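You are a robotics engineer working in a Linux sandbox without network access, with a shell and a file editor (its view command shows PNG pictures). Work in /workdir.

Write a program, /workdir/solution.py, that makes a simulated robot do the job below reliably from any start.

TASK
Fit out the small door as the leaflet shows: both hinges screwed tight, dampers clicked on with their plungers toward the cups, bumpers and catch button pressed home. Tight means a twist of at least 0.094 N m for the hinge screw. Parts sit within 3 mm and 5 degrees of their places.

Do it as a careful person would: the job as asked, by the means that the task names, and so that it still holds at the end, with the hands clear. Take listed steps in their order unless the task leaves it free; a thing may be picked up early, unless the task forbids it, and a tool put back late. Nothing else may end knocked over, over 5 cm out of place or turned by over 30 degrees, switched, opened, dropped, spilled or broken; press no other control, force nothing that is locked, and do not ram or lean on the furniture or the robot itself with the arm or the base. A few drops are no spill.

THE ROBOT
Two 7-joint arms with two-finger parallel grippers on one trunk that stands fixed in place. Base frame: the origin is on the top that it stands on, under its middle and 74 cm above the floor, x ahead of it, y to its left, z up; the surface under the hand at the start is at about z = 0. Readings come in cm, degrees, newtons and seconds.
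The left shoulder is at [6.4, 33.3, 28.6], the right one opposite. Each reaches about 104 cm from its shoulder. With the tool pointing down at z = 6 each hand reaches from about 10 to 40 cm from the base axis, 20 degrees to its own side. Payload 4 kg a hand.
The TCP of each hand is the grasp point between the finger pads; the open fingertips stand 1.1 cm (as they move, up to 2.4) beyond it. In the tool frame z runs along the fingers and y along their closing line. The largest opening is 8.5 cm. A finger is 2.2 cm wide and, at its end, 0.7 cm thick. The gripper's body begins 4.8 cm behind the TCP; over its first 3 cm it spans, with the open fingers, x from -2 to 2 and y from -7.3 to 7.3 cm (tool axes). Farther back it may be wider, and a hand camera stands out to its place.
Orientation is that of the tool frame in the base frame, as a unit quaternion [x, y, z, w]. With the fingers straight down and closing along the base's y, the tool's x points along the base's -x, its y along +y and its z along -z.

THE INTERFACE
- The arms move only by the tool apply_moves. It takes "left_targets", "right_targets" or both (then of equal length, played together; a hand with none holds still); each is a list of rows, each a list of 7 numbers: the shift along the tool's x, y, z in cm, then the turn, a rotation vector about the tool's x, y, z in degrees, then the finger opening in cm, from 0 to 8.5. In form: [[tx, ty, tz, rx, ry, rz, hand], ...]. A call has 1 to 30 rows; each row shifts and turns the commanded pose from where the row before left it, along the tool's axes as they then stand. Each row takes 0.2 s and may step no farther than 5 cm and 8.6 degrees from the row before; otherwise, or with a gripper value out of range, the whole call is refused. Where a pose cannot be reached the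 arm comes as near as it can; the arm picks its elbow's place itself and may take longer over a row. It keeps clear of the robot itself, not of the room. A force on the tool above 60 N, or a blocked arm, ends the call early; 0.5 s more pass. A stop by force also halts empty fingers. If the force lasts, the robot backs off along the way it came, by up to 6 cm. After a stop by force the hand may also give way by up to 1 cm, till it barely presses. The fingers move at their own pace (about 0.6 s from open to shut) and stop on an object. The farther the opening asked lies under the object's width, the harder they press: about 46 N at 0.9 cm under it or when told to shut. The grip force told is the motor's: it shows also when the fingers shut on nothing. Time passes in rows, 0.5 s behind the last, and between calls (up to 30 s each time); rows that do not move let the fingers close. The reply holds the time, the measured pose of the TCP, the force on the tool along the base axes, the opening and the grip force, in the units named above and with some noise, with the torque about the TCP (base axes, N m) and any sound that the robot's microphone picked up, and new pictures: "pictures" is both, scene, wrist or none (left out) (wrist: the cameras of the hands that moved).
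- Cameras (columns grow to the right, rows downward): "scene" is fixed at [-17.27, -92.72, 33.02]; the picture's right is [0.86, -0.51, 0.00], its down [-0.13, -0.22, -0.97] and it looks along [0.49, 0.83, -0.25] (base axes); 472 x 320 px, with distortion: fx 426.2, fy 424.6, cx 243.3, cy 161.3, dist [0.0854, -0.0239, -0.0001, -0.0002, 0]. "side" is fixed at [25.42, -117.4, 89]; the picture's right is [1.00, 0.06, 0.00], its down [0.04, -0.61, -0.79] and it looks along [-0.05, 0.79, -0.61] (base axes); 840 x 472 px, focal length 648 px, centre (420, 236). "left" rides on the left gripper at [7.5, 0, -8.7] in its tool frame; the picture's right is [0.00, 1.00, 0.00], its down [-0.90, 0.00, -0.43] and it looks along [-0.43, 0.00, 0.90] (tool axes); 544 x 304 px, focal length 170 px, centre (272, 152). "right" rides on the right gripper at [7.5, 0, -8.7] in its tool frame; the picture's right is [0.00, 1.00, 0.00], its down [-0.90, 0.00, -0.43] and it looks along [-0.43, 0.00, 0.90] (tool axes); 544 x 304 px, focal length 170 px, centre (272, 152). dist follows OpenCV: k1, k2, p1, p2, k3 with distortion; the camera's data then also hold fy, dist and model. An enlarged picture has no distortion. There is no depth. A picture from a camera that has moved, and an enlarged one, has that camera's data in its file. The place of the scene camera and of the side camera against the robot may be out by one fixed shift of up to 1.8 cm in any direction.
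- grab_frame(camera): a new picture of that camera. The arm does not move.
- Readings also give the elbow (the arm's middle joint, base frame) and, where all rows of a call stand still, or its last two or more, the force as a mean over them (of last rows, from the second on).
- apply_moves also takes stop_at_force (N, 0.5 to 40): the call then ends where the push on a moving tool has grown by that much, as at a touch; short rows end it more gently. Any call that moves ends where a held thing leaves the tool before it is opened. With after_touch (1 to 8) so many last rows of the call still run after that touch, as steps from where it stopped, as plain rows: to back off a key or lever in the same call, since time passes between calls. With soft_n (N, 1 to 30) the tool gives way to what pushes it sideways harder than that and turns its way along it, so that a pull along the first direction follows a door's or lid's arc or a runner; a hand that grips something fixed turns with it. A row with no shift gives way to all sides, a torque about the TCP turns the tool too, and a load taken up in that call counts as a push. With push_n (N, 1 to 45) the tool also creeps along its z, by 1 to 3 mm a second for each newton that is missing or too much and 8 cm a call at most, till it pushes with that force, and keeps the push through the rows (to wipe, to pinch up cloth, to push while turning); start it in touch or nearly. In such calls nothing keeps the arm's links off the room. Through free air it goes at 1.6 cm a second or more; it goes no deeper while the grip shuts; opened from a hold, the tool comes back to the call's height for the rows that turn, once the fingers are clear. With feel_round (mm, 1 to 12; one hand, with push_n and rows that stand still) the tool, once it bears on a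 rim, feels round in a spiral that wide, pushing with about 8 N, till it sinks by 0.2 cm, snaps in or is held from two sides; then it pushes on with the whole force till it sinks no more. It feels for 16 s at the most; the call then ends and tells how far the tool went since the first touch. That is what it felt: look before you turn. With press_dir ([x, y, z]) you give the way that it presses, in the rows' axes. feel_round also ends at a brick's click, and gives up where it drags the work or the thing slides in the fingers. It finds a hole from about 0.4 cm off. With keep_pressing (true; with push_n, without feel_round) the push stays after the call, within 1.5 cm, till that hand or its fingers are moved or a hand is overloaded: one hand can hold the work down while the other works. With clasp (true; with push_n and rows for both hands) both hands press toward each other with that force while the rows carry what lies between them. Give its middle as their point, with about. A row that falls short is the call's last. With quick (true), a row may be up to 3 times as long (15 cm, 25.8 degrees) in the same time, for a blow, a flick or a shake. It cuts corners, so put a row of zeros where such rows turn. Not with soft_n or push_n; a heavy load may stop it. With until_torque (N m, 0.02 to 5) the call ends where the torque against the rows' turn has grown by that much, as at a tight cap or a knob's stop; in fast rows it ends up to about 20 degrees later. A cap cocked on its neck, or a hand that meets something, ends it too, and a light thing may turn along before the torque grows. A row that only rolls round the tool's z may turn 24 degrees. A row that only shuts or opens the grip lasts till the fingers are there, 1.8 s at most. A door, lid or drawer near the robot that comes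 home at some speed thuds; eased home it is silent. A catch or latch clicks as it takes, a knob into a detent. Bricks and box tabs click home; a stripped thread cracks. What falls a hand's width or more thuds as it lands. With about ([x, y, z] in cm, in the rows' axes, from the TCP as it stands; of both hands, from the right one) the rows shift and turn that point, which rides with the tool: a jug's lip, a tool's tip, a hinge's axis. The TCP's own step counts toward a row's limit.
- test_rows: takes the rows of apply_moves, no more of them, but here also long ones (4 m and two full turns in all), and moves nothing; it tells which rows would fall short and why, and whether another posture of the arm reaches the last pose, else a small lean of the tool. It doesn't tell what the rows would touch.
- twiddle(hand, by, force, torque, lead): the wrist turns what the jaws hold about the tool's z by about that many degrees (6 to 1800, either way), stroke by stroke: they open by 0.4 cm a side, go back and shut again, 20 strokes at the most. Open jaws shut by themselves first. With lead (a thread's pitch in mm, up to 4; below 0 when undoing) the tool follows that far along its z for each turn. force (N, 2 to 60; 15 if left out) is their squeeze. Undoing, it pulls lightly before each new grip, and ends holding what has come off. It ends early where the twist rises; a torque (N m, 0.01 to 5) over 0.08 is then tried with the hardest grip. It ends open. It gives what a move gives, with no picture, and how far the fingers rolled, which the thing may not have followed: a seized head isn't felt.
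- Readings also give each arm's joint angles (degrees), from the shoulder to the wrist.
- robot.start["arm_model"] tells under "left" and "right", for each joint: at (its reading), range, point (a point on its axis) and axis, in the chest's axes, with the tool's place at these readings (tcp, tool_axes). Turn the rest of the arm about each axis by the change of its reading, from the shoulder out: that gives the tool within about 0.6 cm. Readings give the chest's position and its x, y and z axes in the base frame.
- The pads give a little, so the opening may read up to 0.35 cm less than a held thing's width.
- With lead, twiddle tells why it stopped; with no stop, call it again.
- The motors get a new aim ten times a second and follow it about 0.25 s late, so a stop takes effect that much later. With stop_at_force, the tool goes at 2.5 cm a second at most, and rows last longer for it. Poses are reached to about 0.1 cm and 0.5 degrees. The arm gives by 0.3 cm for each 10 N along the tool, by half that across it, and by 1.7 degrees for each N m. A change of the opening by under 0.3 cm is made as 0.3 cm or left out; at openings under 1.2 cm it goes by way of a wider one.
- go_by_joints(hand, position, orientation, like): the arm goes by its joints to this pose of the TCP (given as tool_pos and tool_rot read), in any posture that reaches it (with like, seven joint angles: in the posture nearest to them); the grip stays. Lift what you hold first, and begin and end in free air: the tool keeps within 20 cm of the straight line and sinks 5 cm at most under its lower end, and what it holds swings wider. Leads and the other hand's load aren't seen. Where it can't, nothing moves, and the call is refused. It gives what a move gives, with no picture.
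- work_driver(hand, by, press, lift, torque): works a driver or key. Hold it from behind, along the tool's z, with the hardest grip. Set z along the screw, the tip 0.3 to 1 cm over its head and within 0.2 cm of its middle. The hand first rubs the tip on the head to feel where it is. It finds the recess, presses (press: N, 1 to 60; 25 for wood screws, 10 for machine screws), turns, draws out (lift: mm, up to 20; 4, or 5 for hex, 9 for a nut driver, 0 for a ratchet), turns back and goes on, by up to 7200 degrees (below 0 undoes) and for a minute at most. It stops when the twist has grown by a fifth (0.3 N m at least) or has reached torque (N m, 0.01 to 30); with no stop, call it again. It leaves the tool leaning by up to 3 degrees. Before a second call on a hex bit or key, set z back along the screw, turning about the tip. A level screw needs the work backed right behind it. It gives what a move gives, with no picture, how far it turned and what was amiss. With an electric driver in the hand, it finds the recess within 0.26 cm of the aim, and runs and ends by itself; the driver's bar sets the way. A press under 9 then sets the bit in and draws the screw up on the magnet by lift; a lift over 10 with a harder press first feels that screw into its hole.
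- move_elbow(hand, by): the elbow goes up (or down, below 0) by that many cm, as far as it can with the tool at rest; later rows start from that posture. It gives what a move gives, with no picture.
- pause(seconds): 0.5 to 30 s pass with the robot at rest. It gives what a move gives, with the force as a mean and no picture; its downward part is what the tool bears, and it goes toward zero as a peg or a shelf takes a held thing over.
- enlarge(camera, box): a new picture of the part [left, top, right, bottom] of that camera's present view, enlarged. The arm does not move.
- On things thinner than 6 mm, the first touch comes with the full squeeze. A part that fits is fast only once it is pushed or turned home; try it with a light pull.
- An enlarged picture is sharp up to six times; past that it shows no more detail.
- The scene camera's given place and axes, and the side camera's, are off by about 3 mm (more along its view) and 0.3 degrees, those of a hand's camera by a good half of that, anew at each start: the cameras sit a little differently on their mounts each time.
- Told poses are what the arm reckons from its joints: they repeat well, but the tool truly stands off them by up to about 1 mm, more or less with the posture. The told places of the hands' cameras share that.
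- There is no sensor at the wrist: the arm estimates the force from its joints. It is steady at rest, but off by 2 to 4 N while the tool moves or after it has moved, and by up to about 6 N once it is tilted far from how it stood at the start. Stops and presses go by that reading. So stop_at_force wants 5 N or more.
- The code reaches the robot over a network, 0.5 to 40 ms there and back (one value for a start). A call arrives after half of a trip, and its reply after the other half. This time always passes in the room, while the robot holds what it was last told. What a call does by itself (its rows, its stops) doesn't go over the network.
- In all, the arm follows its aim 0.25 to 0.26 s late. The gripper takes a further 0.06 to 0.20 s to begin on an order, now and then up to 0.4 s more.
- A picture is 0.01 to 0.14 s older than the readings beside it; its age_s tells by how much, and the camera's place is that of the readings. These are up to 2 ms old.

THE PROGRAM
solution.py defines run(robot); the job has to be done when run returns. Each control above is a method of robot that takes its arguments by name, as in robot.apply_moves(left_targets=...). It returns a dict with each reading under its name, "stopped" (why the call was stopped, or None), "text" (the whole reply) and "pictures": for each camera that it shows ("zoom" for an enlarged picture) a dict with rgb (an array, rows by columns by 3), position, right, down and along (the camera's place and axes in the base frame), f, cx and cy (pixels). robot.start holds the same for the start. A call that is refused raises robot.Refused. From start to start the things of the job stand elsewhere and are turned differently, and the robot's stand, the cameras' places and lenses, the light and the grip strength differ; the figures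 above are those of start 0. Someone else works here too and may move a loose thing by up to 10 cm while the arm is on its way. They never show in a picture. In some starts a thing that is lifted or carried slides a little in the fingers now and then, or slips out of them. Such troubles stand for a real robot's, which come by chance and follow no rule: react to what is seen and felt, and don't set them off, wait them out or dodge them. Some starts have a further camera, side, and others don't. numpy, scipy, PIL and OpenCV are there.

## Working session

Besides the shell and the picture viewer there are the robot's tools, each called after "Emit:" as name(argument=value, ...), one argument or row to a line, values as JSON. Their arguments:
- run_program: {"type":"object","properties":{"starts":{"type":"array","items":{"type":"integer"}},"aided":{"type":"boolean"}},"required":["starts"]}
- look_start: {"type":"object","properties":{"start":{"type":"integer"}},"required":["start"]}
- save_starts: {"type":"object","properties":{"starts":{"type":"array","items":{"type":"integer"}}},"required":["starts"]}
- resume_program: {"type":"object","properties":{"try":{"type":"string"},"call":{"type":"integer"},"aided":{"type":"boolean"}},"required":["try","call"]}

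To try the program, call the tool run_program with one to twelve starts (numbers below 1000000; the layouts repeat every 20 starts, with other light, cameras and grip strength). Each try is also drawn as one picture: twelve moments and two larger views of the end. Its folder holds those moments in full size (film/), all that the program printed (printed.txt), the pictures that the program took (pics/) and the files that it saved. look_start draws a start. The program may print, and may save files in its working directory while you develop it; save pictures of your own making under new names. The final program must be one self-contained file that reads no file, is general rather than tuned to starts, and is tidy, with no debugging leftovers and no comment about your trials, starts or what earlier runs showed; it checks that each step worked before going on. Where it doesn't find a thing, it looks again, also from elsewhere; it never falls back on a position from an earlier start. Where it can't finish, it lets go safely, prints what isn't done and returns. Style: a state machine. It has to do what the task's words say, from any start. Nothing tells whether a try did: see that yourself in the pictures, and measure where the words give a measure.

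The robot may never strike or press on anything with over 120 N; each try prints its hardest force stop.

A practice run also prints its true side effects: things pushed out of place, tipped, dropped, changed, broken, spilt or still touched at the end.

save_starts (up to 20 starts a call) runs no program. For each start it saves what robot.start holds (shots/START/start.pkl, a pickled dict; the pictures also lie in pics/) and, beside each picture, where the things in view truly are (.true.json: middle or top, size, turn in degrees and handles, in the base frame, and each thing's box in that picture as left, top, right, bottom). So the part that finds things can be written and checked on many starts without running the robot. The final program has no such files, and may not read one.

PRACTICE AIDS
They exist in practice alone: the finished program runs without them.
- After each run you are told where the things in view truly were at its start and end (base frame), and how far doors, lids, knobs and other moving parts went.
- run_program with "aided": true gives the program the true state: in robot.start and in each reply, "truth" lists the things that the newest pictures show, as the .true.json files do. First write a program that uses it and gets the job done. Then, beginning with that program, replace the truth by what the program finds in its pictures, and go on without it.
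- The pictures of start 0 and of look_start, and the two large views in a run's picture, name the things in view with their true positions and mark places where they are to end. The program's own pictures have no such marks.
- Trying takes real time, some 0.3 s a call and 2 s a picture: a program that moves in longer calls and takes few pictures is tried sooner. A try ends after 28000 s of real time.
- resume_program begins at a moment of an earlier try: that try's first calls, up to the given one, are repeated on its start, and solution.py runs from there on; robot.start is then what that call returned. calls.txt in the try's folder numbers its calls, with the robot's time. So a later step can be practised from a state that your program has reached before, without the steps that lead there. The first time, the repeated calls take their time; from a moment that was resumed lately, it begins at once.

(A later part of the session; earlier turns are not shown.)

```bash
cd /workdir; wc -l src/*.py; cat tools/mk; cat src/j_track.py
```

```text
   149 src/a_core.py
   235 src/b_arm.py
   181 src/c_shapes.py
   169 src/d_eye.py
    96 src/e_door.py
   132 src/f_fit.py
   131 src/g_find.py
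   146 src/h_pegs.py
   196 src/h_things.py
   286 src/i_room.py
   110 src/j_survey.py
    80 src/j_track.py
   178 src/k_handle.py
   181 src/l_fit.py
    72 src/l_screw.py
   165 src/m_job.py
  2507 total
#!/bin/sh
cd /workdir; cat src/[a-z]_*.py tools/dbg.py "$@" > solution.py; python3 -m pyflakes solution.py 2>/dev/null | grep -v "imported but\|redefinition" | head; python3 -c "import ast;ast.parse(open('/workdir/solution.py').read())"


# ----------------------------------------------------------------------------- keeping track of loose things

class Finder(Bench):
    """Finds the loose things, and finds them again when they are not where they were."""

    def closer(self, point, distance, margin, lean, unlike=None):
        """A close view of a point by whichever hand can get one."""
        hand = self.nearest_hand(point)
        return (hand.look_at(point, distance, margin, lean, unlike)
                or hand.other.look_at(point, distance, margin, lean, unlike))

    def spot_large(self, view, middle):
        """Takes note of the hinges and dampers in a view."""
        room = self.room
        for _, (pose, _) in find_hinges(view, middle, 22.0, room.fittings + room.loose + room.named("door")):
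            close = self.closer(pose.at((3.0, 0.0, 0.0)), 24.0, 5.5, 30.0, view)
            pose, score = fit_hinge([close, view], pose, room.fittings) if close else (pose, 0.0)
            if score > Hinge.likeness:
                room.loose.append(Hinge(pose, ground_at(pose.at((1.0, 0.0, 0.0)), room.grounds)))
        for _, (pose, score) in find_dampers(view, middle, 22.0, room.fittings + room.loose + room.named("door")):
            if score > Damper.likeness:
                room.loose.append(Damper(pose, BOARD_TOP))

    def spot_small(self, view, middle, checked):
        """Takes a close look at whatever in a view may be a small part and was not yet checked."""
        room, scale = self.room, view.scale(middle)
        evidence = unlike_ground(view, scale, room.grounds, room.fittings + room.loose)
        for point in sorted(blobs(view, evidence, scale, room.grounds), key=lambda point: point[1]):
            if np.linalg.norm(point - middle) < 20.0 and all(np.linalg.norm(point - other) > 1.2 for other in checked):
                checked.append(point)
                self.inspect(point)

    def inspect(self, point):
        """Takes note of the small part that rests near a point, if there is one."""
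        first = self.closer(point + 0.4 * UP, 21.0, 2.6, 10.0)
        second = first and self.closer(point + 0.4 * UP, 21.0, 2.6, 45.0, first)
        part = first and identify([view for view in (first, second) if view], point, self.room)
        if part:
            self.room.loose[:] = [thing for thing in self.room.loose if np.linalg.norm(thing.pose.pos - part.pose.pos) > 0.7]
            self.room.loose.append(part)
        return part

    def known(self, name):
        return [thing for thing in self.room.loose if thing.name == name]

    def sweep(self, name, places):
        """Looks at one place after another until one more loose thing of some name is known."""
        count, checked = len(self.known(name)), []
        for place in places:
            view = self.nearest_hand(place).look_at(place, 35.0, 17.0, density=16.0)
            if view and name in ("hinge", "damper"):
                self.spot_large(view, place)
            elif view:
                self.spot_small(view, place, checked)
            if len(self.known(name)) > count:
                return True
        return False

    def seek(self, name, near):
        """Looks round a place for a loose thing of some name; tells whether it found one."""
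        return self.sweep(name, [np.array([near[0] + x, near[1] + y, 0.0]) for x, y in ((-7, 0), (7, 0), (0, -12), (0, 12))])

    def find(self, name, near):
        """Looks for a loose thing of some name, first round a place and then all over the table."""
        places = [np.array([x, y, 0.0]) for x in (16.0, 30.0, 44.0) for y in (-54.0, -36.0, -18.0, 0.0, 18.0, 36.0)]
        places.sort(key=lambda place: np.linalg.norm(place[:2] - near[:2]))
        if not (self.seek(name, near) or self.sweep(name, places)):
            raise Failed(f"no {name} found")

    def find_door_again(self, hand):
        door = self.things["door"].pose
        known = [body for body in self.room.fittings if body not in self.room.named("fitted")]
        for lean in (0.0, 20.0):
            view = hand.look_at(door.pos, 42.0, 26.0, lean, density=10.0)
            pose = view and fit_door(view, door, known)
            if pose:
                return self.place_door(pose)
        raise Failed("the door is not to be found")
```

```bash
cd /workdir; cat src/h_pegs.py
```

```text
# ----------------------------------------------------------------------------- finding the loose things

def surroundings(image, scale):
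    """The median of an image over a few cm."""
    shrink = max(1.0, scale / 5.0)
    small = cv2.resize(image, None, fx=1 / shrink, fy=1 / shrink, interpolation=cv2.INTER_AREA)
    return cv2.resize(ndimage.median_filter(small, 15), image.shape[::-1])


def on_smooth(view, scale, light):
    """Evidence of something black or with fine detail, on a smooth and light face."""
    detail = blur(np.abs(light - blur(light, max(1.5, 0.035 * scale))), 0.02 * scale) * view.unhidden
    rough = cv2.erode(cv2.morphologyEx(detail, cv2.MORPH_CLOSE, disc(0.14 * scale)), disc(0.045 * scale))
    return np.maximum(ramp(rough - 1.3 * surroundings(detail, 1.6 * scale), 0.002, 0.015),
                      ramp(light - surroundings(light, scale), -0.5, -0.9))


def black(view, point):
    """Evidence of black plastic near a point."""
    scale = view.scale(point)
    light = blur(view.tones[..., 0], 0.025 * scale)
    near = view.cover([ring(*point[:2], point[2] + 1.0, 3.5, 16)[0]]) & view.unhidden
    darkest, ground = np.percentile(light[near] if near.any() else light, (8, 60))
    return np.minimum(ramp(light, ground - 0.2 * (ground - darkest), darkest + 0.45 * (ground - darkest)), ramp(blur(view.tones[..., 1], 0.05 * scale), 0.6, 0.3))


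def unlike_ground(view, scale, grounds, known):
    """Evidence of a small part on the table or on one of the grounds (boards and door)."""
    light, warm, _ = cv2.split(np.where(view.unhidden[..., None], view.tones, np.median(view.tones[view.unhidden], axis=0)))
    filled = cv2.morphologyEx(warm, cv2.MORPH_CLOSE, disc(0.1 * scale))
    if scale > 25.0:
        evidence = ramp(blur(warm, 0.02 * scale) / np.clip(surroundings(warm, scale), 0.3, 0.9), 0.92, 0.6)
    else:
        evidence = ramp(filled / np.clip(surroundings(filled, scale), 0.38, 0.7), 0.72, 0.35)
    for ground in grounds:
        top = ground.pose.at(ground.solid.corners[1::2])
        face = cv2.erode(np.uint8(view.cover([top])), disc(0.2 * scale)) > 0
        evidence[view.cover(ground.blocks, (0.35 if ground.solid is DOOR else 0.2) * scale)] = 0.0
        if face.any() and ground.solid is DOOR:
            evidence[face] = on_smooth(view, scale, light)[face]
            evidence[view.cover([ground.pose.at(ring(*cup, 2.2, 16)[0]) for cup in CUPS])] = 0.0
        elif face.any():
            evidence[face] = ramp(filled / np.median(filled[face]), 0.62, 0.3)[face]
    evidence[view.cover([block for body in known for block in body.blocks], 0.15 * scale)] = 0.0
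    brass = yellow(view, scale) * ~view.cover([block for body in known if body.solid is LEAFLET_ZONE for block in body.blocks])
    return np.where(brass > 0.0, np.maximum(evidence, brass), evidence) * view.unhidden


def ground_at(point, grounds):
    """The height of the surface under a point."""
    for ground in grounds:
        if np.all(np.abs(ground.pose.local(point)[:2]) < ground.solid.corners[:, :2].max(0)):
            return float(ground.pose.pos[2])
    return 0.0


def blobs(view, evidence, scale, grounds):
    """The points on the table or the grounds where something may be, each with its area."""
    count, _, stats, centres = cv2.connectedComponentsWithStats(np.uint8(blur(evidence, 0.08 * scale) > 0.3))
    found = []
    for area, centre in zip(stats[1:, cv2.CC_STAT_AREA], centres[1:]):
        for height in sorted({0.0} | {ground.pose.pos[2] for ground in grounds}, reverse=True):
            point = view.on_plane(centre, height + 0.5)
            if ground_at(point, grounds) == height:
                found.append((np.r_[point[:2], height], area / view.scale(point) ** 2))
                break
    return [(point, area) for point, area in found if 0.2 < area < 80.0]


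def sight_of(view, point, room, but=None):
    """A view made ready for fitting a thing that rests at a point."""
    known = room.fittings + [thing for thing in room.loose if thing is not but]
    evidence = unlike_ground(view, view.scale(point), room.grounds, known)
    return Sight(view, evidence, known + [body for body in room.grounds if body.pose.pos[2] > point[2] + 0.1])


def identify_large(views, point, room):
    """The hinge or damper that some close views show at a point, or None."""
    sights, scale = [sight_of(view, point, room) for view in views], views[0].scale(point)
    smooth = blur(sights[0].layers[..., 2], 0.04 * scale)
    if point[2] == DOOR_TOP:
        smooth = cv2.morphologyEx(smooth, cv2.MORPH_CLOSE, disc(0.8 * scale))
    grounds = {ground_at(near, room.grounds) for near in point + ring(0.0, 0.0, 0.0, 2.5, 8)[0]}
    for kind in (Hinge, Damper):
        readings, own = [], [kind.sight(sight, point) for sight in sights]
        for rest in [rest for ground in grounds for rest in kind.rests(ground)]:
            plan = Plan(views[0], rest.pos[2], point, kind.reach, 0.1)
            poses = all_round(np.r_[point[:2], rest.pos[2]], 6, 360, rest.rot)
            found = match(plan, plan.lay(smooth) * plan.seen, kind.shape, poses, 0.4)
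            for area, pose in found[:1] + [entry for entry in found if abs(wrap(entry[1].yaw - found[0][1].yaw)) > 150][:1]:
                if area > kind.least_area:
                    thing = kind(pose, room)
                    thing.fit(own, (0.8, 0.8, 0.4 * kind.askew, 12.0, 8.0 * kind.askew, 8.0 * kind.askew))
                    readings.append((thing.fit(own, (0.3, 0.3, 0.3 * kind.askew, 4.0, 6.0 * kind.askew, 6.0 * kind.askew)), thing))
        LAB.append(readings)
        score, thing = max(readings, key=lambda reading: reading[0], default=(0.0, None))
        if score > kind.likeness and np.linalg.norm((thing.middle - point)[:2]) < 0.5 * kind.reach:
            return kind(thing.pose, room)
    return None


def identify_small(views, point, room):
    """The small part that some close views show at a point, or None."""
    sights = [sight_of(view, point, room) for view in views]
    plan = Plan(views[0], point[2] + 0.5, point, 2.4, 0.06)
    laid = plan.lay(blur(sights[0].layers[..., 2], 0.02 * views[0].scale(point)))
    laid[~plan.cover([ring(*plan.point(40, 40), 2.1, 24)[0]]) & (laid > 0.0)] = 0.0
    brass = [yellow(view, view.scale(point)) > 0.0 for view in views]
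    readings = []
    for peg in PEGS:
        for tilt in peg.rests + ((0.0,) if point[2] == BOARD_TOP else ()):
            poses = [peg.lying(point, tilt, yaw) for yaw in range(0, 360, 12 if tilt % 180 else 360)]
            found = match(plan, laid, peg.solid if tilt else peg.cap, poses if tilt else [Pose(point + peg.stands * UP)], 0.12)
            for _, pose in found[:1] + [entry for entry in found if abs(wrap(entry[1].yaw - found[0][1].yaw)) > 70][:1]:
                part = Part(peg, pose, tilt, point[2])
                edges = [part.fit(sights[0], 0.3, 16.0)]
                twins = [part] + [Part(peg, part.pose, tilt, point[2]) for _ in sights[1:]]
                edges += [twin.fit(sight, 0.25, 5.0) for twin, sight in zip(twins[1:], sights[1:])]
                masks = [view.cover(twin.blocks) & view.unhidden for view, twin in zip(views, twins)]
                areas = [sight.layers[mask, 2].sum() / sight.view.scale(point) ** 2 for sight, mask in zip(sights, masks)]
                gold = max(is_brass[mask].sum() / (mask.sum() + 1.0) for is_brass, mask in zip(brass, masks))
                if (gold > 0.3) == (peg is BUTTON):
                    readings.append((np.mean(edges) + 0.25 * (not tilt), np.mean(areas), part))
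    largest = max([0.7] + [area for _, area, _ in readings])
    scores = [edges + 0.5 * area / largest for edges, area, _ in readings]
    best = readings[np.argmax(scores)] if scores and max(scores) > 0.6 else None
    return best[2] if best and best[1] > 0.1 else None


def fit_offered(thing, guess, views, holder):
    """The pose of a thing that the other hand holds out, and how well it fits the views."""
    def place(x):
        return guess @ Pose(x[:3], from_vector(x[3:]))

    sights = [Sight(view, None, [holder]) for view in views]
    pose, _ = fit(thing.whole, place, (0.5, 0.5, 0.5, 8.0, 8.0, 0.1 if isinstance(thing, Part) else 3.0), sights, 0.02)
    return pose, clarity(thing.whole, pose, sights)


def fit_standing(peg, pose, view):
    """Where a view shows a part standing upright near a pose, and how well."""
    sights = [Sight(view)]
    pose, _ = fit(peg.cap, slide(pose), (0.3, 0.3, 0.1), sights)
    return pose, clarity(peg.cap, pose, sights)
```

```bash
cd /workdir; cat src/h_things.py
```

```text
# ----------------------------------------------------------------------------- the things to be handled

FIT, PASS, MOVE = range(3)      # a grasp serves to fit a thing, to pass it to the other hand, or only to move it

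PITCHES = (0, -10, 10, -20, 20, -30, 30, -40, 40, -50, 50)
OFFSETS = (0.0, -0.45, 0.45, -0.85, 0.85)


class Grasp:
    """A way to hold a thing: the tool's pose in the thing's frame and the width between the pads.
    A point of the thing lies between the pads, x off their middle and depth behind their tips."""

    def __init__(self, rot, point, x, depth, width, slack):
        self.tool = Pose(point - rot @ [x, 0.0, fingertip(width) - depth], rot)
        self.point, self.width, self.opening = np.array(point, float), width, round(width + slack, 2)
        self.use, self.cost, self.failures = FIT, 0.6 * abs(x), 0

    @property
    def tips(self):
        return self.tool.at(corners(span(PAD), (0.0,), (fingertip(self.width),)))

    def serving(self, use, cost=0.0):
        self.use, self.cost = use, self.cost + cost
        return self


class Loose(Body):
    """A thing that rests on a ground of some height. The hand looks at it from its standoff
    before it takes it, knows it where it fits with its likeness, and frees it by its lift."""

    standoff, likeness, lift = 3.0, 0.45, 2.5

    def __init__(self, name, solid, pose, ground):
        super().__init__(solid, pose)
        self.name, self.whole, self.ground, self.tried = name, solid, ground, []

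    def awkward_grasps(self):
        return ()


def from_above(edge):
    """The tool's axes in a thing's frame for a grasp from its top, with the pads' edges along a direction."""
    edge = unit(np.r_[edge[:2], 0.0])
    return np.column_stack([edge, np.cross(-UP, edge), -UP])


class Large(Loose):
    """A hinge or a damper, which may lie askew. It is sought within its reach, where its least area shows."""

    def __init__(self, pose, room):
        super().__init__(type(self).__name__.lower(), self.shape, pose, 0.0)
        self.ground = ground_at(self.middle, room.grounds)

    @property
    def middle(self):
        return self.pose.at(self.solid.middles[0])

    @classmethod
    def lying(cls, ground, *rots):
        return [Pose((ground - (cls.shape.corners @ rot[2]).min()) * UP, rot) for rot in rots]

    @staticmethod
    def sight(sight, point):
        return sight

    def fit(self, sights, spread):
        """Moves it to where some pictures show it, and tells how clearly they do."""
        guess, middle = self.pose, self.solid.corners.mean(0)

        def place(x):
            rot = rot_z(x[3]) @ guess.rot @ rot_y(x[4]) @ rot_x(x[5])
            return Pose(guess.at(middle) + x[:3] - rot @ middle, rot)

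        self.pose, _ = fit(self.solid, place, spread, sights, 0.01)
        return clarity(self.solid, self.pose, sights)

    def refit(self, view, room):
        point = np.r_[self.middle[:2], self.ground]
        return self.fit([self.sight(sight_of(view, point, room, self), point)], (0.5, 0.5, 0.1, 4.0, 1.0, 1.0))


class Hinge(Large):
    shape, reach, least_area, likeness, askew = HINGE, 9.0, 5.0, 0.25, 1.0

    @classmethod
    def rests(cls, ground):
        in_pocket = [Pose((BOARD_TOP + 0.2) * UP, rot_y(3.0))] * (ground == BOARD_TOP)
        return cls.lying(ground, rot_y(-4.0), rot_y(16.0)) + in_pocket

    def grasps(self):
        for yaw, pitch, along, x in product((0, 180), PITCHES[:9], (3.6, 4.6), (0.0, 0.5)):
            yield Grasp(aim(yaw, pitch), (along, 0.0, 0.95), x * np.sign(pitch), 0.6, 1.5, 1.8).serving(FIT, along - 3.6)


class Damper(Large):
    shape, reach, least_area, likeness, askew = DAMPER, 5.0, 1.0, 0.25, 0.1

    @staticmethod
    def sight(sight, point):
        return Sight(sight.view, black(sight.view, point), sight.hiders)

    @classmethod
    def rests(cls, ground):
        on_rail = [Pose((RAIL_TOP + 1.3) * UP)] * (ground == BOARD_TOP)
        return cls.lying(ground, *(rot_x(roll) for roll in (0, 90, 180, 270))) + on_rail

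    def grasps(self):
        """The grasps across its sides and, where it has fallen over, across its ends."""
        for yaw, pitch in product((0, 180), PITCHES[:9]):
            yield Grasp(aim(yaw, pitch), (0.0, 0.0, -0.5), 0.01 * pitch, 0.45, 2.2, 1.2)
        for yaw, roll in product((90, -90), range(90, 271, 15)):
            yield Grasp(rot_x(roll) @ aim(yaw), (0.6, 0.0, -0.6), 0.0, 0.4, 4.4, 1.2).serving(PASS)

    def offered(self, edge):
        return Grasp(from_above(edge), (0.0, 0.0, -0.5), 0.0, 0.45, 2.2, 1.2)


class Driver(Loose):
    """The electric screwdriver. It is held so that its bar does not hide the bit from the camera."""

    standoff, lift = 4.0, 9.5

    def __init__(self, pose):
        super().__init__("screwdriver", DRIVER_ZONE, pose, 0.0)
        self.whole = DRIVER_IN_HAND

    def grasps(self):
        for yaw in (90.0, -90.0):
            yield Grasp(aim(yaw), (0.0, 0.0, -2.3), 0.0, fingertip(4.2), 4.2, 2.0)

    def refit(self, view, room):
        self.pose, score = fit_driver(view, self.pose)
        return score


class Part(Loose):
    """A screw, bumper or button, tilted so far from upright."""

    standoff, lift = 0.0, 2.0

    def __init__(self, peg, pose, tilt, ground):
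        super().__init__(peg.name, peg.solid if tilt else peg.cap, pose, ground)
        self.peg, self.whole, self.tilt = peg, peg.solid, tilt

    def fit(self, sight, reach, angle):
        """Moves it to where a picture shows it, and tells how well it fits there."""
        self.pose, score = fit(self.solid, slide(self.pose), (reach, reach, angle if self.tilt % 180 else 0.1), [sight])
        return score

    def refit(self, view, room):
        return self.fit(sight_of(view, np.r_[self.pose.pos[:2], self.ground], room, self), 0.45, 12.0)

    def grasps(self):
        """The grasps across its head or its stem."""
        peg, inward, lies = self.peg, self.pose.rot.T, self.tilt % 180
        along = heading(self.pose.rot[:, 2]) if lies else self.pose.yaw
        for yaw, pitch, x in product(range(0, 360, 180 if lies else 20), PITCHES + (-60,), OFFSETS):
            rot = inward @ aim(along + yaw, pitch)
            head = Grasp(rot, (0.0, 0.0, 0.0), x, 0.36 if lies and peg is BUTTON else 0.25, 2.0 * peg.radius, 0.9)
            upright = rot[2, 2] < -0.7 and head.tips[:, 2].min() + peg.tip > 0.7
            stem_hidden = 0.07 * max(0.0, -pitch)
            yield head.serving(FIT, 2.0 * (1.0 + rot[2, 2]) + stem_hidden) if upright else head.serving(MOVE)
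            stem = Grasp(rot, (0.0, 0.0, 0.28 - peg.tip), x, 0.28, STEM, 1.0)
            if self.tilt == 180.0 and stem.tips[:, 2].max() < -peg.head / 2 - 0.22:
                yield stem.serving(PASS)
        if 75.0 < self.tilt < 100.0:
            point = np.array([0.0, 0.0, 0.3 - peg.tip])
            depth = min(0.4, self.pose.at(point)[2] - self.ground - 0.03)
            for yaw, side in ((0.0, -1.0), (180.0, 1.0)):
                x = side * (PAD - (0.42 if peg is SCREW else 0.3))
                yield Grasp(inward @ aim(along + yaw), point, x, depth, STEM, 1.0).serving(PASS, -0.5 * side)

    def awkward_grasps(self):
        """Grasps from any side, on whatever comes between the pads, for a part in a tight corner."""
        points = self.pose.at(self.solid.points)
        middle = self.pose.pos if self.tilt % 180 == 0 else points.mean(0)
        for yaw, pitch, roll in product(range(0, 360, 15), PITCHES + (-5, 5, -15, 15), (0, -8, 8)):
            rot = aim(yaw, pitch) @ rot_x(roll)
            local = (points - middle) @ rot
            reach = np.ptp(local[:, 1]) / 2 + 0.4 + PAD_THICKNESS
            for x in OFFSETS + (-1.15, 1.15):
                lowest = middle[2] - x * rot[2, 0] - PAD * abs(rot[2, 0]) - reach * abs(rot[2, 1])
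                depth = (self.ground + 0.06 - lowest) / rot[2, 2]
                inside = np.minimum(PAD - np.abs(local[:, 0] + x), depth - local[:, 2])
                held, near = local[inside > 0.17], local[inside > -0.1]
                if len(held) > 8 and np.ptp(held[:, 1]) > max(0.45, np.ptp(near[:, 1]) - 0.2):
                    ends = [held[side * held[:, 1] > (side * held[:, 1]).max() - 0.05].mean(0) for side in (-1, 1)]
                    skew = np.linalg.norm(swing(ends[1] - ends[0], (0.0, 1.0, 0.0)))
                    point, width = middle + rot[:, 1] * (ends[0][1] + ends[1][1]) / 2, np.ptp(held[:, 1])
                    grasp = Grasp(self.pose.rot.T @ rot, self.pose.local(point), x, depth, width, 0.7 + -width % 0.25)
                    yield grasp.serving(MOVE, 2.0 + 0.1 * abs(roll) + 0.1 * skew)

    def offered(self, edge):
        return Grasp(from_above(edge), (0.0, 0.0, 0.0), 0.0, 0.22, 2.0 * self.peg.radius, 0.8)
```

```bash
cd /workdir; cat src/i_room.py src/j_survey.py
```

```text
# ----------------------------------------------------------------------------- keeping clear

TABLE = Solid([(span(150.0), span(150.0), (-10.0, 0.0))], step=100.0)
UNKNOWN = Solid([((12.0, 80.0), span(80.0), (0.0, 27.0))], step=100.0)
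COLUMN = Solid([(span(4.8), span(2.0), (0.0, 33.0)), (span(2.0), span(4.8), (0.0, 33.0))], step=100.0)
POLE = Solid([(span(4.5), span(4.5), (0.0, 90.0))], step=100.0)
DRIVER_ZONE = Solid([(span(2.15), span(2.15), (-13.4, 0.0)), (span(3.8), span(0.5), (-12.3, -11.3)),
                     (span(1.0), span(1.0), (-15.6, -13.4))], step=100.0)
HAND_DRIVER_ZONE = Solid([(span(1.8), span(1.8), (-12.6, 0.2))], step=100.0)
DRIVER_IN_HAND = Solid([(span(2.1), span(2.1), (-13.4, 0.0)), (span(4.3), span(0.6), (-12.5, -11.0)),
                        (span(0.9), span(0.9), (-17.0, -13.4)), (span(0.3), span(0.3), (-DRIVER_LENGTH, -17.0))], step=100.0)
WRIST = Solid([(span(a * radius), span(b * radius), zs) for radius, zs in ((4.1, (-10.5, -7.0)), (4.6, (-35.0, -10.5)))
               for a, b in ((1.0, 0.41), (0.41, 1.0), (0.74, 0.74))]
              + [((3.8, 10.4), span(2.2), (-12.5, -8.1)), ((4.6, 7.5), span(4.6), (-21.0, -14.0))], step=100.0)
TOUCHING = -0.12          # the room to spare where a pad just touches something


def boxes_of(bodies):
    """The middles, axes and half sizes of the boxes round the blocks of some bodies."""
    return (np.vstack([body.pose.at(body.solid.middles) for body in bodies]),
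            np.vstack([[body.pose.rot] * len(body.solid.middles) for body in bodies]),
            np.vstack([body.solid.halves for body in bodies]))


def limbs(starts, ends, radius):
    """Boxes round the links of an arm."""
    along = unit(ends - starts)
    side = unit(np.cross(along, (0.01, 0.0, 1.0)))
    halves = np.full(starts.shape, radius)
    halves[:, 0] += np.linalg.norm(ends - starts, axis=1) / 2
    return (starts + ends) / 2, np.stack([along, side, np.cross(along, side)], axis=2), halves


def gaps(ours, theirs, enough):
    """For each of our boxes, the gap to the nearest of theirs, exact only where it is less than enough."""
    offset = theirs[0][None] - ours[0][:, None]
    outside = np.abs(np.einsum("nmi,mij->nmj", offset, theirs[1])) - theirs[2]
    near, other = np.nonzero(outside.max(2) - np.linalg.norm(ours[2], axis=1)[:, None] < enough)
    a, b = ours[1][near].transpose(0, 2, 1), theirs[1][other].transpose(0, 2, 1)
    axes = np.concatenate([a, b, unit(np.cross(a[:, :, None], b[:, None] + 1e-4).reshape(-1, 9, 3))], axis=1)
    apart = (np.abs(axes @ offset[near, other, :, None]) - np.abs(axes @ ours[1][near]) @ ours[2][near, :, None]
             - np.abs(axes @ theirs[1][other]) @ theirs[2][other, :, None])
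    least = np.full(len(ours[0]), float(enough))
    np.minimum.at(least, near, apart.max(axis=(1, 2), initial=-np.inf))
    return least


class Room:
    """What is known of the things on the table."""

    def __init__(self, shoulders):
        self.fixed = [Body(TABLE, Pose(np.zeros(3))), Body(POLE, Pose(np.zeros(3)))]
        self.fixed += [Body(COLUMN, Pose(np.r_[at[:2], 0.0], rot_z(yaw))) for at in shoulders for yaw in (0, 45)]
        self.things = {}
        self.loose = []

    def named(self, *beginnings):
        return [body for name, body in self.things.items() if name.startswith(beginnings)]

    @property
    def grounds(self):
        return self.named("door", "screw board", "hinge board")

    @property
    def fittings(self):
        """All but the grounds and the loose things."""
        return self.fixed[1:] + [body for body in self.things.values() if body not in self.grounds]

    def forget(self, thing):
        self.loose[:] = [other for other in self.loose if other is not thing]
        for name in [name for name, other in self.things.items() if other is thing]:
            del self.things[name]

    def bodies(self, but=()):
        return [body for body in self.fixed + list(self.things.values()) + self.loose if body not in but]


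def hover(pose):
    """Where the tool waits, and looks, before it comes down to a pose."""
    return pose.backed(2.0).raised(1.3)


class Hand(Arm):
    """An arm that plans its ways round the things in the room, and uses its camera."""

    def __init__(self, robot, name):
        super().__init__(robot, name)
        self.eye = Eye(self)
        self.room = self.other = self.held = self.grasp = None
        self.trail = []       # the poses that it last came by
        self.side = np.sign(self.kin.shoulder[1])
        self.home = Pose([26.0, 56.0 * self.side, 33.0], aim(180.0 + 45.0 * self.side))
        self.hub = Pose([32.0, 14.0 * self.side, 36.0], aim(180.0))

    @property
    def load(self):
        """What the hand holds, in the tool frame."""
        return self.held and Body(self.held.whole, self.grasp.tool.inverse())

    def check_load(self):
        if self.held and self.gap < max(0.2, self.grasp.width - 0.8):
            thing, self.held, self.grasp = self.held, None, None
            raise Lost(thing, self.pose.pos, "slipped out of the fingers")

    def outline(self, poses, gap, load):
        """The boxes round the hand, its load and its forearm at some poses, and the gap each should keep."""
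        pos, rot = np.array([pose.pos for pose in poses]), np.array([pose.rot for pose in poses])
        own = [Body(fingers(round(gap, 1)), Pose(np.zeros(3))), Body(WRIST, Pose(np.zeros(3)))]
        middles, axes, halves = boxes_of(own + ([load] if load else []))
        _, wrist, elbow = self.kin.posture(poses)
        hand = (pos[:, None] + middles @ rot.transpose(0, 2, 1), rot[:, None] @ axes, np.tile(halves, (len(pos), 1, 1)))
        boxes = [np.concatenate([part, limb[:, None]], axis=1) for part, limb in zip(hand, limbs(wrist, elbow, 4.6))]
        margins = np.r_[0.02 + 0.035 * np.abs(2.4 - middles[:, 2]), 1.5]
        return [part.reshape(-1, *part.shape[2:]) for part in boxes], margins

    def spare(self, poses, gap=None, load=None, but=(), alone=False):
        """How much room the hand has to spare at each of some poses, up to 2 cm; if alone,
        once the other hand is parked."""
        other = self.other
        elbow = other.kin.posture([other.home])[2] if alone else other.reading("elbow")[None]
        things = [boxes_of(self.room.bodies(but)), limbs(other.kin.shoulder[None], elbow, 5.0),
                  other.outline([other.home if alone else other.goal], other.gap, other.load)[0]]
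        boxes, margins = self.outline(poses, self.opening if gap is None else gap, load)
        least = gaps(boxes, [np.concatenate(column) for column in zip(*things)], 4.0)
        return np.minimum((least.reshape(len(poses), -1) - margins).min(1), 2.0)

    def access(self, poses, gap, ground, but=()):
        """The room to spare beside the hand as it comes down to each of some poses over a ground
        of some height; -1 where it can't."""
        spare = np.full(len(poses), -1.0)
        under = [body for body in [self.room.fixed[0]] + self.room.grounds if body.pose.pos[2] < ground + 0.1]
        fine = np.nonzero(self.kin.reaches(poses) & self.kin.reaches([hover(pose) for pose in poses]))[0]
        if len(fine):
            fine = fine[self.spare([poses[k].raised(0.2) for k in fine], gap, None, but, True) > TOUCHING]
        if len(fine):
            path = [step for k in fine for step in (poses[k], poses[k].raised(1.0), hover(poses[k]))]
            spare[fine] = self.spare(path, gap, None, [*but, *under], True).reshape(-1, 3).min(1)
        return spare

    def view_cost(self, pose, points):
        """How badly the camera sees some points from a tool pose."""
        eye = pose.at(CAMERA.pos)
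        hidden = np.any([body.hides(eye, points) for body in self.room.fittings + self.room.grounds], axis=0).mean()
        return 6.0 * hidden + 0.06 * max(0.0, np.linalg.norm(swing(UP, eye - points.mean(0))) - 30.0)

    def strain(self, poses):
        """How near to their limits some poses take the joints; 100 where they are out of easy reach."""
        joints = self.kin.posture(poses)[0]
        strain = np.sum((joints[..., 3:] / (141.0, 163.0, 110.0, 163.0)) ** 4, axis=-1) + [[0.0], [0.5]]
        return np.where(self.kin.reaches(poses), np.where(self.kin.easy(joints), strain, 100.0).min(0), 100.0)

    def effort(self, a, b):
        return np.linalg.norm(b.pos - a.pos) / 4.0 + np.linalg.norm(to_vector(b.rot @ a.rot.T)) / 8.0

    def leg(self, a, b, joints, flipped, spares, loose):
        """The poses from a to b (none where both are high enough to go by the joints) and the joints
        at the end; None where the way is barred. It needs some room to spare at each end, and
        unless loose, the elbow has to stay up."""
        long_load = self.load is not None and self.load.solid is DRIVER_IN_HAND
        if min(a.pos[2], b.pos[2]) > 29.0 and not long_load:
            postures = self.kin.posture([b])[0][:, 0][::-1 if flipped else 1]
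            easy = postures[self.kin.easy(postures)]
            if self.kin.reaches([b])[0] and (easy[0, 5] * joints[5] > 0.0 or min(a.pos[2], b.pos[2]) > 35.0):
                return [], easy[0]
        leg = None if flipped else self.kin.lead(joints, a, b, loose)
        if leg is None or (abs(leg[1][2]) > max(40.0, abs(joints[2]) + 10.0) and not (long_load or loose)):
            return None
        close = [pose for p, q in zip([a] + leg[0], leg[0]) for pose in between(p, q, 0, 2.0, 4.0)]
        away = np.linalg.norm([[pose.pos - end.pos for end in (a, b)] for pose in close], axis=2)
        wanted = np.where(away < 9.0, spares, np.maximum(spares, 0.3)).min(1)
        return leg if np.all(self.spare(close, max(self.opening, self.gap), self.load) > wanted) else None

    def way_to(self, goal, loose):
        """The legs (poses, joints at the end, end) that lead to a goal through free air, or None."""
        nodes = [self.goal, goal, self.hub]
        for end in nodes[:2]:
            upright = aim(lean_and_yaw(end.rot)[1])
            nodes += [Pose(np.r_[end.pos[:2], height], upright) for height in (20.0, 31.0, 44.0)]
            nodes += [end.raised(5.0), end.raised(13.0), end.backed(9.0).raised(1.0),
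                      end.raised(max(30.0 - end.pos[2], 2.0))]
        nodes += self.trail * loose + [end.raised(max(36.0 - end.pos[2], 3.0)) for end in nodes[:2]]
        wanted = np.full(len(nodes), 0.2 if loose else 0.8)
        wanted[:2] = np.minimum(self.spare(nodes[:2], max(self.opening, self.gap), self.load) - 0.15, wanted[:2])
        queue, done, count = [(0.0, 0, 0.0, 0, 0, [], self.joints)], set(), 0
        while queue and wanted[1] > TOUCHING - 0.3:
            _, _, cost, last, index, legs, joints = heapq.heappop(queue)
            if index in done:
                continue
            if index != last:
                leg = self.leg(nodes[last], nodes[index], joints, index == len(nodes) - 1, wanted[[last, index]], loose)
                if leg is None or (index == 1 and not self.kin.comfortable(leg[1])):
                    continue
                legs, joints = legs + [(*leg, nodes[index])], leg[1]
            if index == 1:
                return legs
            done.add(index)
            for k in set(range(len(nodes))) - done:
                total, count = cost + 2.0 + self.effort(nodes[index], nodes[k]), count + 1
                heapq.heappush(queue, (total + self.effort(nodes[k], goal), count, total, index, k, legs, joints))
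        return None

    def travel(self, goal, loose=False):
        """Goes to a goal; tells whether there was a way."""
        if self.effort(self.goal, goal) < 0.2:
            return self.line(goal)
        self.raise_elbow()
        legs = self.way_to(goal, loose)
        if legs:
            self.trail = (self.trail + [self.goal] + [end for _, _, end in legs[:-1]])[-5:]
        for by_rows, stage in groupby(legs or [], key=lambda leg: bool(leg[0])):
            stage = list(stage)
            poses = [pose for leg in stage for pose in leg[0]]
            if not by_rows:
                _, joints, end = stage[-1]
                arrived = self.swing_to(end, joints) or (
                    self.swing_to(self.hub, self.kin.posture([self.hub])[0][0, 0]) and self.swing_to(end, joints))
                self.check_load()
                if not arrived:
                    return False
            elif not self.would_reach(poses):
                return False
            elif not (self.fly(poses) or (self.off(poses[-1])[0] < 2.0 and self.line(poses[-1]))):
                self.check_load()
                raise Stuck(f"the {self.name} arm was held up on its way")
        return legs is not None

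    def go(self, goal):
        if not (self.travel(goal) or self.travel(goal, True)):
            raise Stuck(f"the {self.name} arm finds no way")

    def move(self, goal, stride=0.5):
        """A short straight move close to things."""
        if not self.line(goal, stride, stop_at_force=12.0):
            raise Failed(f"the {self.name} hand met something")

    def park(self):
        if self.off(self.home)[0] > 2.0:
            self.go(self.home)

    def stations(self, point, distance, lean=0.0, unlike=None):
        """Poses to see a point from, best first. The line of sight should lean so much from
        the vertical, and differ from that of an earlier view."""
        poses = [Eye.station(point, distance + more, aim(yaw, pitch), above) for yaw in range(0, 360, 30)
                 for pitch, above in ((0, 22), (0, 5), (-20, 22), (-45, 22), (20, 22), (20, 5)) for more in (0, 7, 16)]
        poses = [pose for pose, fine in zip(poses, self.kin.reaches(poses)) if fine]
        poses = [pose for pose, spare in zip(poses, self.spare(poses) if poses else ()) if spare > 1.0]
        around = point + np.vstack([ring(0.0, 0.0, 0.0, 0.7, 6)[0], 0.5 * UP])
        hiders = self.room.fittings + self.room.grounds
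        options = []
        for pose, strain in zip(poses, self.strain(poses) if poses else ()):
            eye = pose.at(CAMERA.pos)
            line = unit(eye - point)
            cost = 3.0 * strain + 0.5 * self.effort(self.goal, pose) + 0.4 * abs(np.degrees(np.arccos(line[2])) - lean)
            cost += 0.9 * (np.linalg.norm(eye - point) - distance) + 1.5 * max(0.0, 10.0 - pose.pos[0])
            cost += 8.0 * np.any([body.hides(eye, around) for body in hiders], axis=0).sum()
            if unlike is not None:
                cost += 0.8 * max(0.0, 50.0 - np.linalg.norm(swing(line, unit(unlike.camera.pos - point))))
            options.append((cost, pose))
        return [pose for cost, pose in sorted(options, key=lambda option: option[0]) if cost < 60.0]

    def look(self, points, margin=0.0, density=0.0):
        self.rest()
        return self.eye.look(points, margin, density)

    def peek(self, pose, points, heights):
        """Goes to a place above a pose from where neither hand nor load hides some points."""
        poses = [pose.raised(height).shifted(aside * level(way)) for height in heights
                 for aside, way in [(0.0, 0), *product((1.2, 2.5, 4.0, 6.0), range(0, 360, 45))]]
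        own = [Body(fingers(round(self.gap, 1)), Pose(np.zeros(3)))] + ([self.load] if self.held else [])
        costs = 3.0 * np.maximum(0.6 - self.spare(poses, self.gap, self.load), 0.0) + 9.0 * ~self.kin.reaches(poses)
        for k, station in enumerate(poses):
            hidden = [body.hides(CAMERA.pos, station.local(points)) for body in own]
            hidden += [body.hides(station.at(CAMERA.pos), points) for body in self.room.fittings]
            costs[k] += 6.0 * np.any(hidden, axis=0).mean() + 0.1 * np.linalg.norm(station.pos - pose.pos)
        if not any(self.travel(poses[k], loose) for loose in (False, True) for k in np.argsort(costs)[:6]):
            raise Stuck(f"the {self.name} arm finds no place to look from")

    def look_at(self, point, distance, margin, lean=0.0, unlike=None, density=0.0):
        """Goes where a point can be seen well, and looks; None where there is no such place."""
        self.other.park()
        for station in self.stations(np.asarray(point, float), distance, lean, unlike)[:8]:
            if self.travel(station):
                return self.look(point, margin, density)
        return None


# ----------------------------------------------------------------------------- surveying the table

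class Bench:
    """The two hands and the room, and the ways of finding things in it."""

    def __init__(self, robot):
        self.robot = robot
        self.left, self.right = self.hands = Hand(robot, "left"), Hand(robot, "right")
        self.left.other, self.right.other = self.right, self.left
        self.room = self.left.room = self.right.room = Room([hand.kin.shoulder for hand in self.hands])
        self.things = self.room.things

    def use(self, hand):
        """Gets the other hand out of this one's way."""
        hand.other.park()
        return hand

    def nearest_hand(self, point):
        return self.left if point[1] > -5.0 else self.right

    def overviews(self, near, density, hand=None):
        """Yields wide views from above, those nearest to a place first, each with its middle."""
        places = [np.array([x, y, 0.0]) for x in (26.0, 35.0) for y in (-48.0, -28.0, -8.0, 8.0, 28.0, 48.0)]
        for place in sorted(places, key=lambda place: np.linalg.norm(place[:2] - near[:2])):
            viewer = self.use(hand or self.nearest_hand(place))
            if viewer.travel(Pose(place + (1.0, 0.0, 32.0), aim(180.0))):
                yield viewer.look(place + corners(span(20.0), span(22.0), (0.0,)), 0.0, density), place

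    def scan(self, what, near, density, finder):
        """Looks from one place after another until the finder finds something."""
        for view, place in self.overviews(np.array(near), density):
            found = finder(view, place)
            if found is not None:
                return found
        raise Failed(f"{what} not found")

    def place_door(self, door):
        """Takes note of where the door is, and of what is fitted to it."""
        if "door" in self.things:
            change = door @ self.things["door"].pose.inverse()
            for body in self.room.named("door", "fitted"):
                body.pose = change @ body.pose
        else:
            self.things["door"] = Body(DOOR, door)

    def find_door(self):
        def finder(view, place):
            door = match_door(find_holes(view, DOOR_TOP, place, 32.0))
            return door and (door, view)

        middle, found = np.array([34.0, -2.0, 0.0]), None
        if self.use(self.left).travel(Pose(middle + (-2.0, 0.0, 36.0), aim(-90.0, -8.0))):
            found = finder(self.left.look(middle + corners(span(29.0), span(26.0), (0.0,)), 0.0, 10.0), middle)
        door, view = found or self.scan("the door", middle, 13.0, finder)
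        self.place_door(door)
        return view

    def calibrate(self, hand):
        """Finds the mount and the colour cast of a hand's camera from the door."""
        door, views = self.things["door"].pose, []
        outward = heading(door.pos - self.use(hand).kin.shoulder)
        for yaw, pitch in ((60.0, 0.0), (140.0, -25.0), (220.0, 20.0), (300.0, -10.0)):
            stations = [Eye.station(door.pos, distance, aim(outward + yaw, share * pitch), 16.0)
                        for share, distance in ((1.0, 38.0), (0.6, 38.0), (1.0, 42.0), (0.3, 42.0), (0.0, 44.0))]
            if any(hand.kin.reaches([s])[0] and hand.spare([s])[0] > 1.0 and hand.travel(s) for s in stations):
                views.append(hand.look(door.at(DOOR_HOLES), 1.0, 13.0))
        hand.eye.mount, door, miss = calibrate(views, door)
        if miss > 0.06:
            raise Failed(f"the {hand.name} camera's views of the door disagree")
        hand.eye.white = views[0].white + whiteness(views[0], door)
        self.place_door(Pose(np.r_[door.pos[:2], DOOR_TOP], door.rot))

    def find_drivers(self):
        def finder(view, place):
            driver = find_driver(view, DRIVER, DRIVER_TOP, green, place, 28.0)
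            other = find_driver(view, HAND_DRIVER, HAND_DRIVER_TOP, orange, place, 28.0)
            return driver and other and (driver, other, view)

        driver, other, view = self.scan("the screwdrivers", (35.0, -28.0), 8.0, finder)
        block = find_block([view], driver, other)
        self.things["driver"] = Driver(Pose(driver.pos, block.rot))
        self.things["hand driver"] = Body(HAND_DRIVER_ZONE, Pose(other.pos, block.rot))
        self.things["block"] = Body(BLOCK, block)

    def find_board(self, name, solid, near):
        self.things.pop(name, None)
        known = list(self.things.values())
        pose = self.scan(f"the {name}", near, 15.0, lambda view, place: find_board(view, solid, place, 28.0, known))
        self.things[name] = Body(solid, pose)

    def survey(self):
        """Finds the things that stand on the table, and calibrates both cameras."""
        for hand in self.hands:
            hand.line(Pose(np.r_[hand.goal.pos[:2], max(31.0, hand.goal.pos[2])], hand.goal.rot))
        self.things["unknown"] = Body(UNKNOWN, Pose(np.zeros(3)))
        view = self.find_door()
        self.left.eye.white = view.white + whiteness(view, self.things["door"].pose)
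        door = [self.things["door"]]
        leaflet = find_leaflet(view.balanced(self.left.eye.white), (50.0, 0.0), 40.0, door)
        leaflet = leaflet or self.scan("the leaflet", (35.0, 0.0), 8.0, lambda v, place: find_leaflet(v, place, 45.0, door))
        self.things["leaflet"] = Body(LEAFLET_ZONE, leaflet)
        self.find_drivers()
        del self.things["unknown"]
        self.calibrate(self.right)
        self.calibrate(self.left)
        self.find_board("hinge board", HINGE_BOARD, (35.0, 28.0))
        self.find_drivers()
        self.find_board("screw board", SCREW_BOARD, (26.0, -28.0))
```

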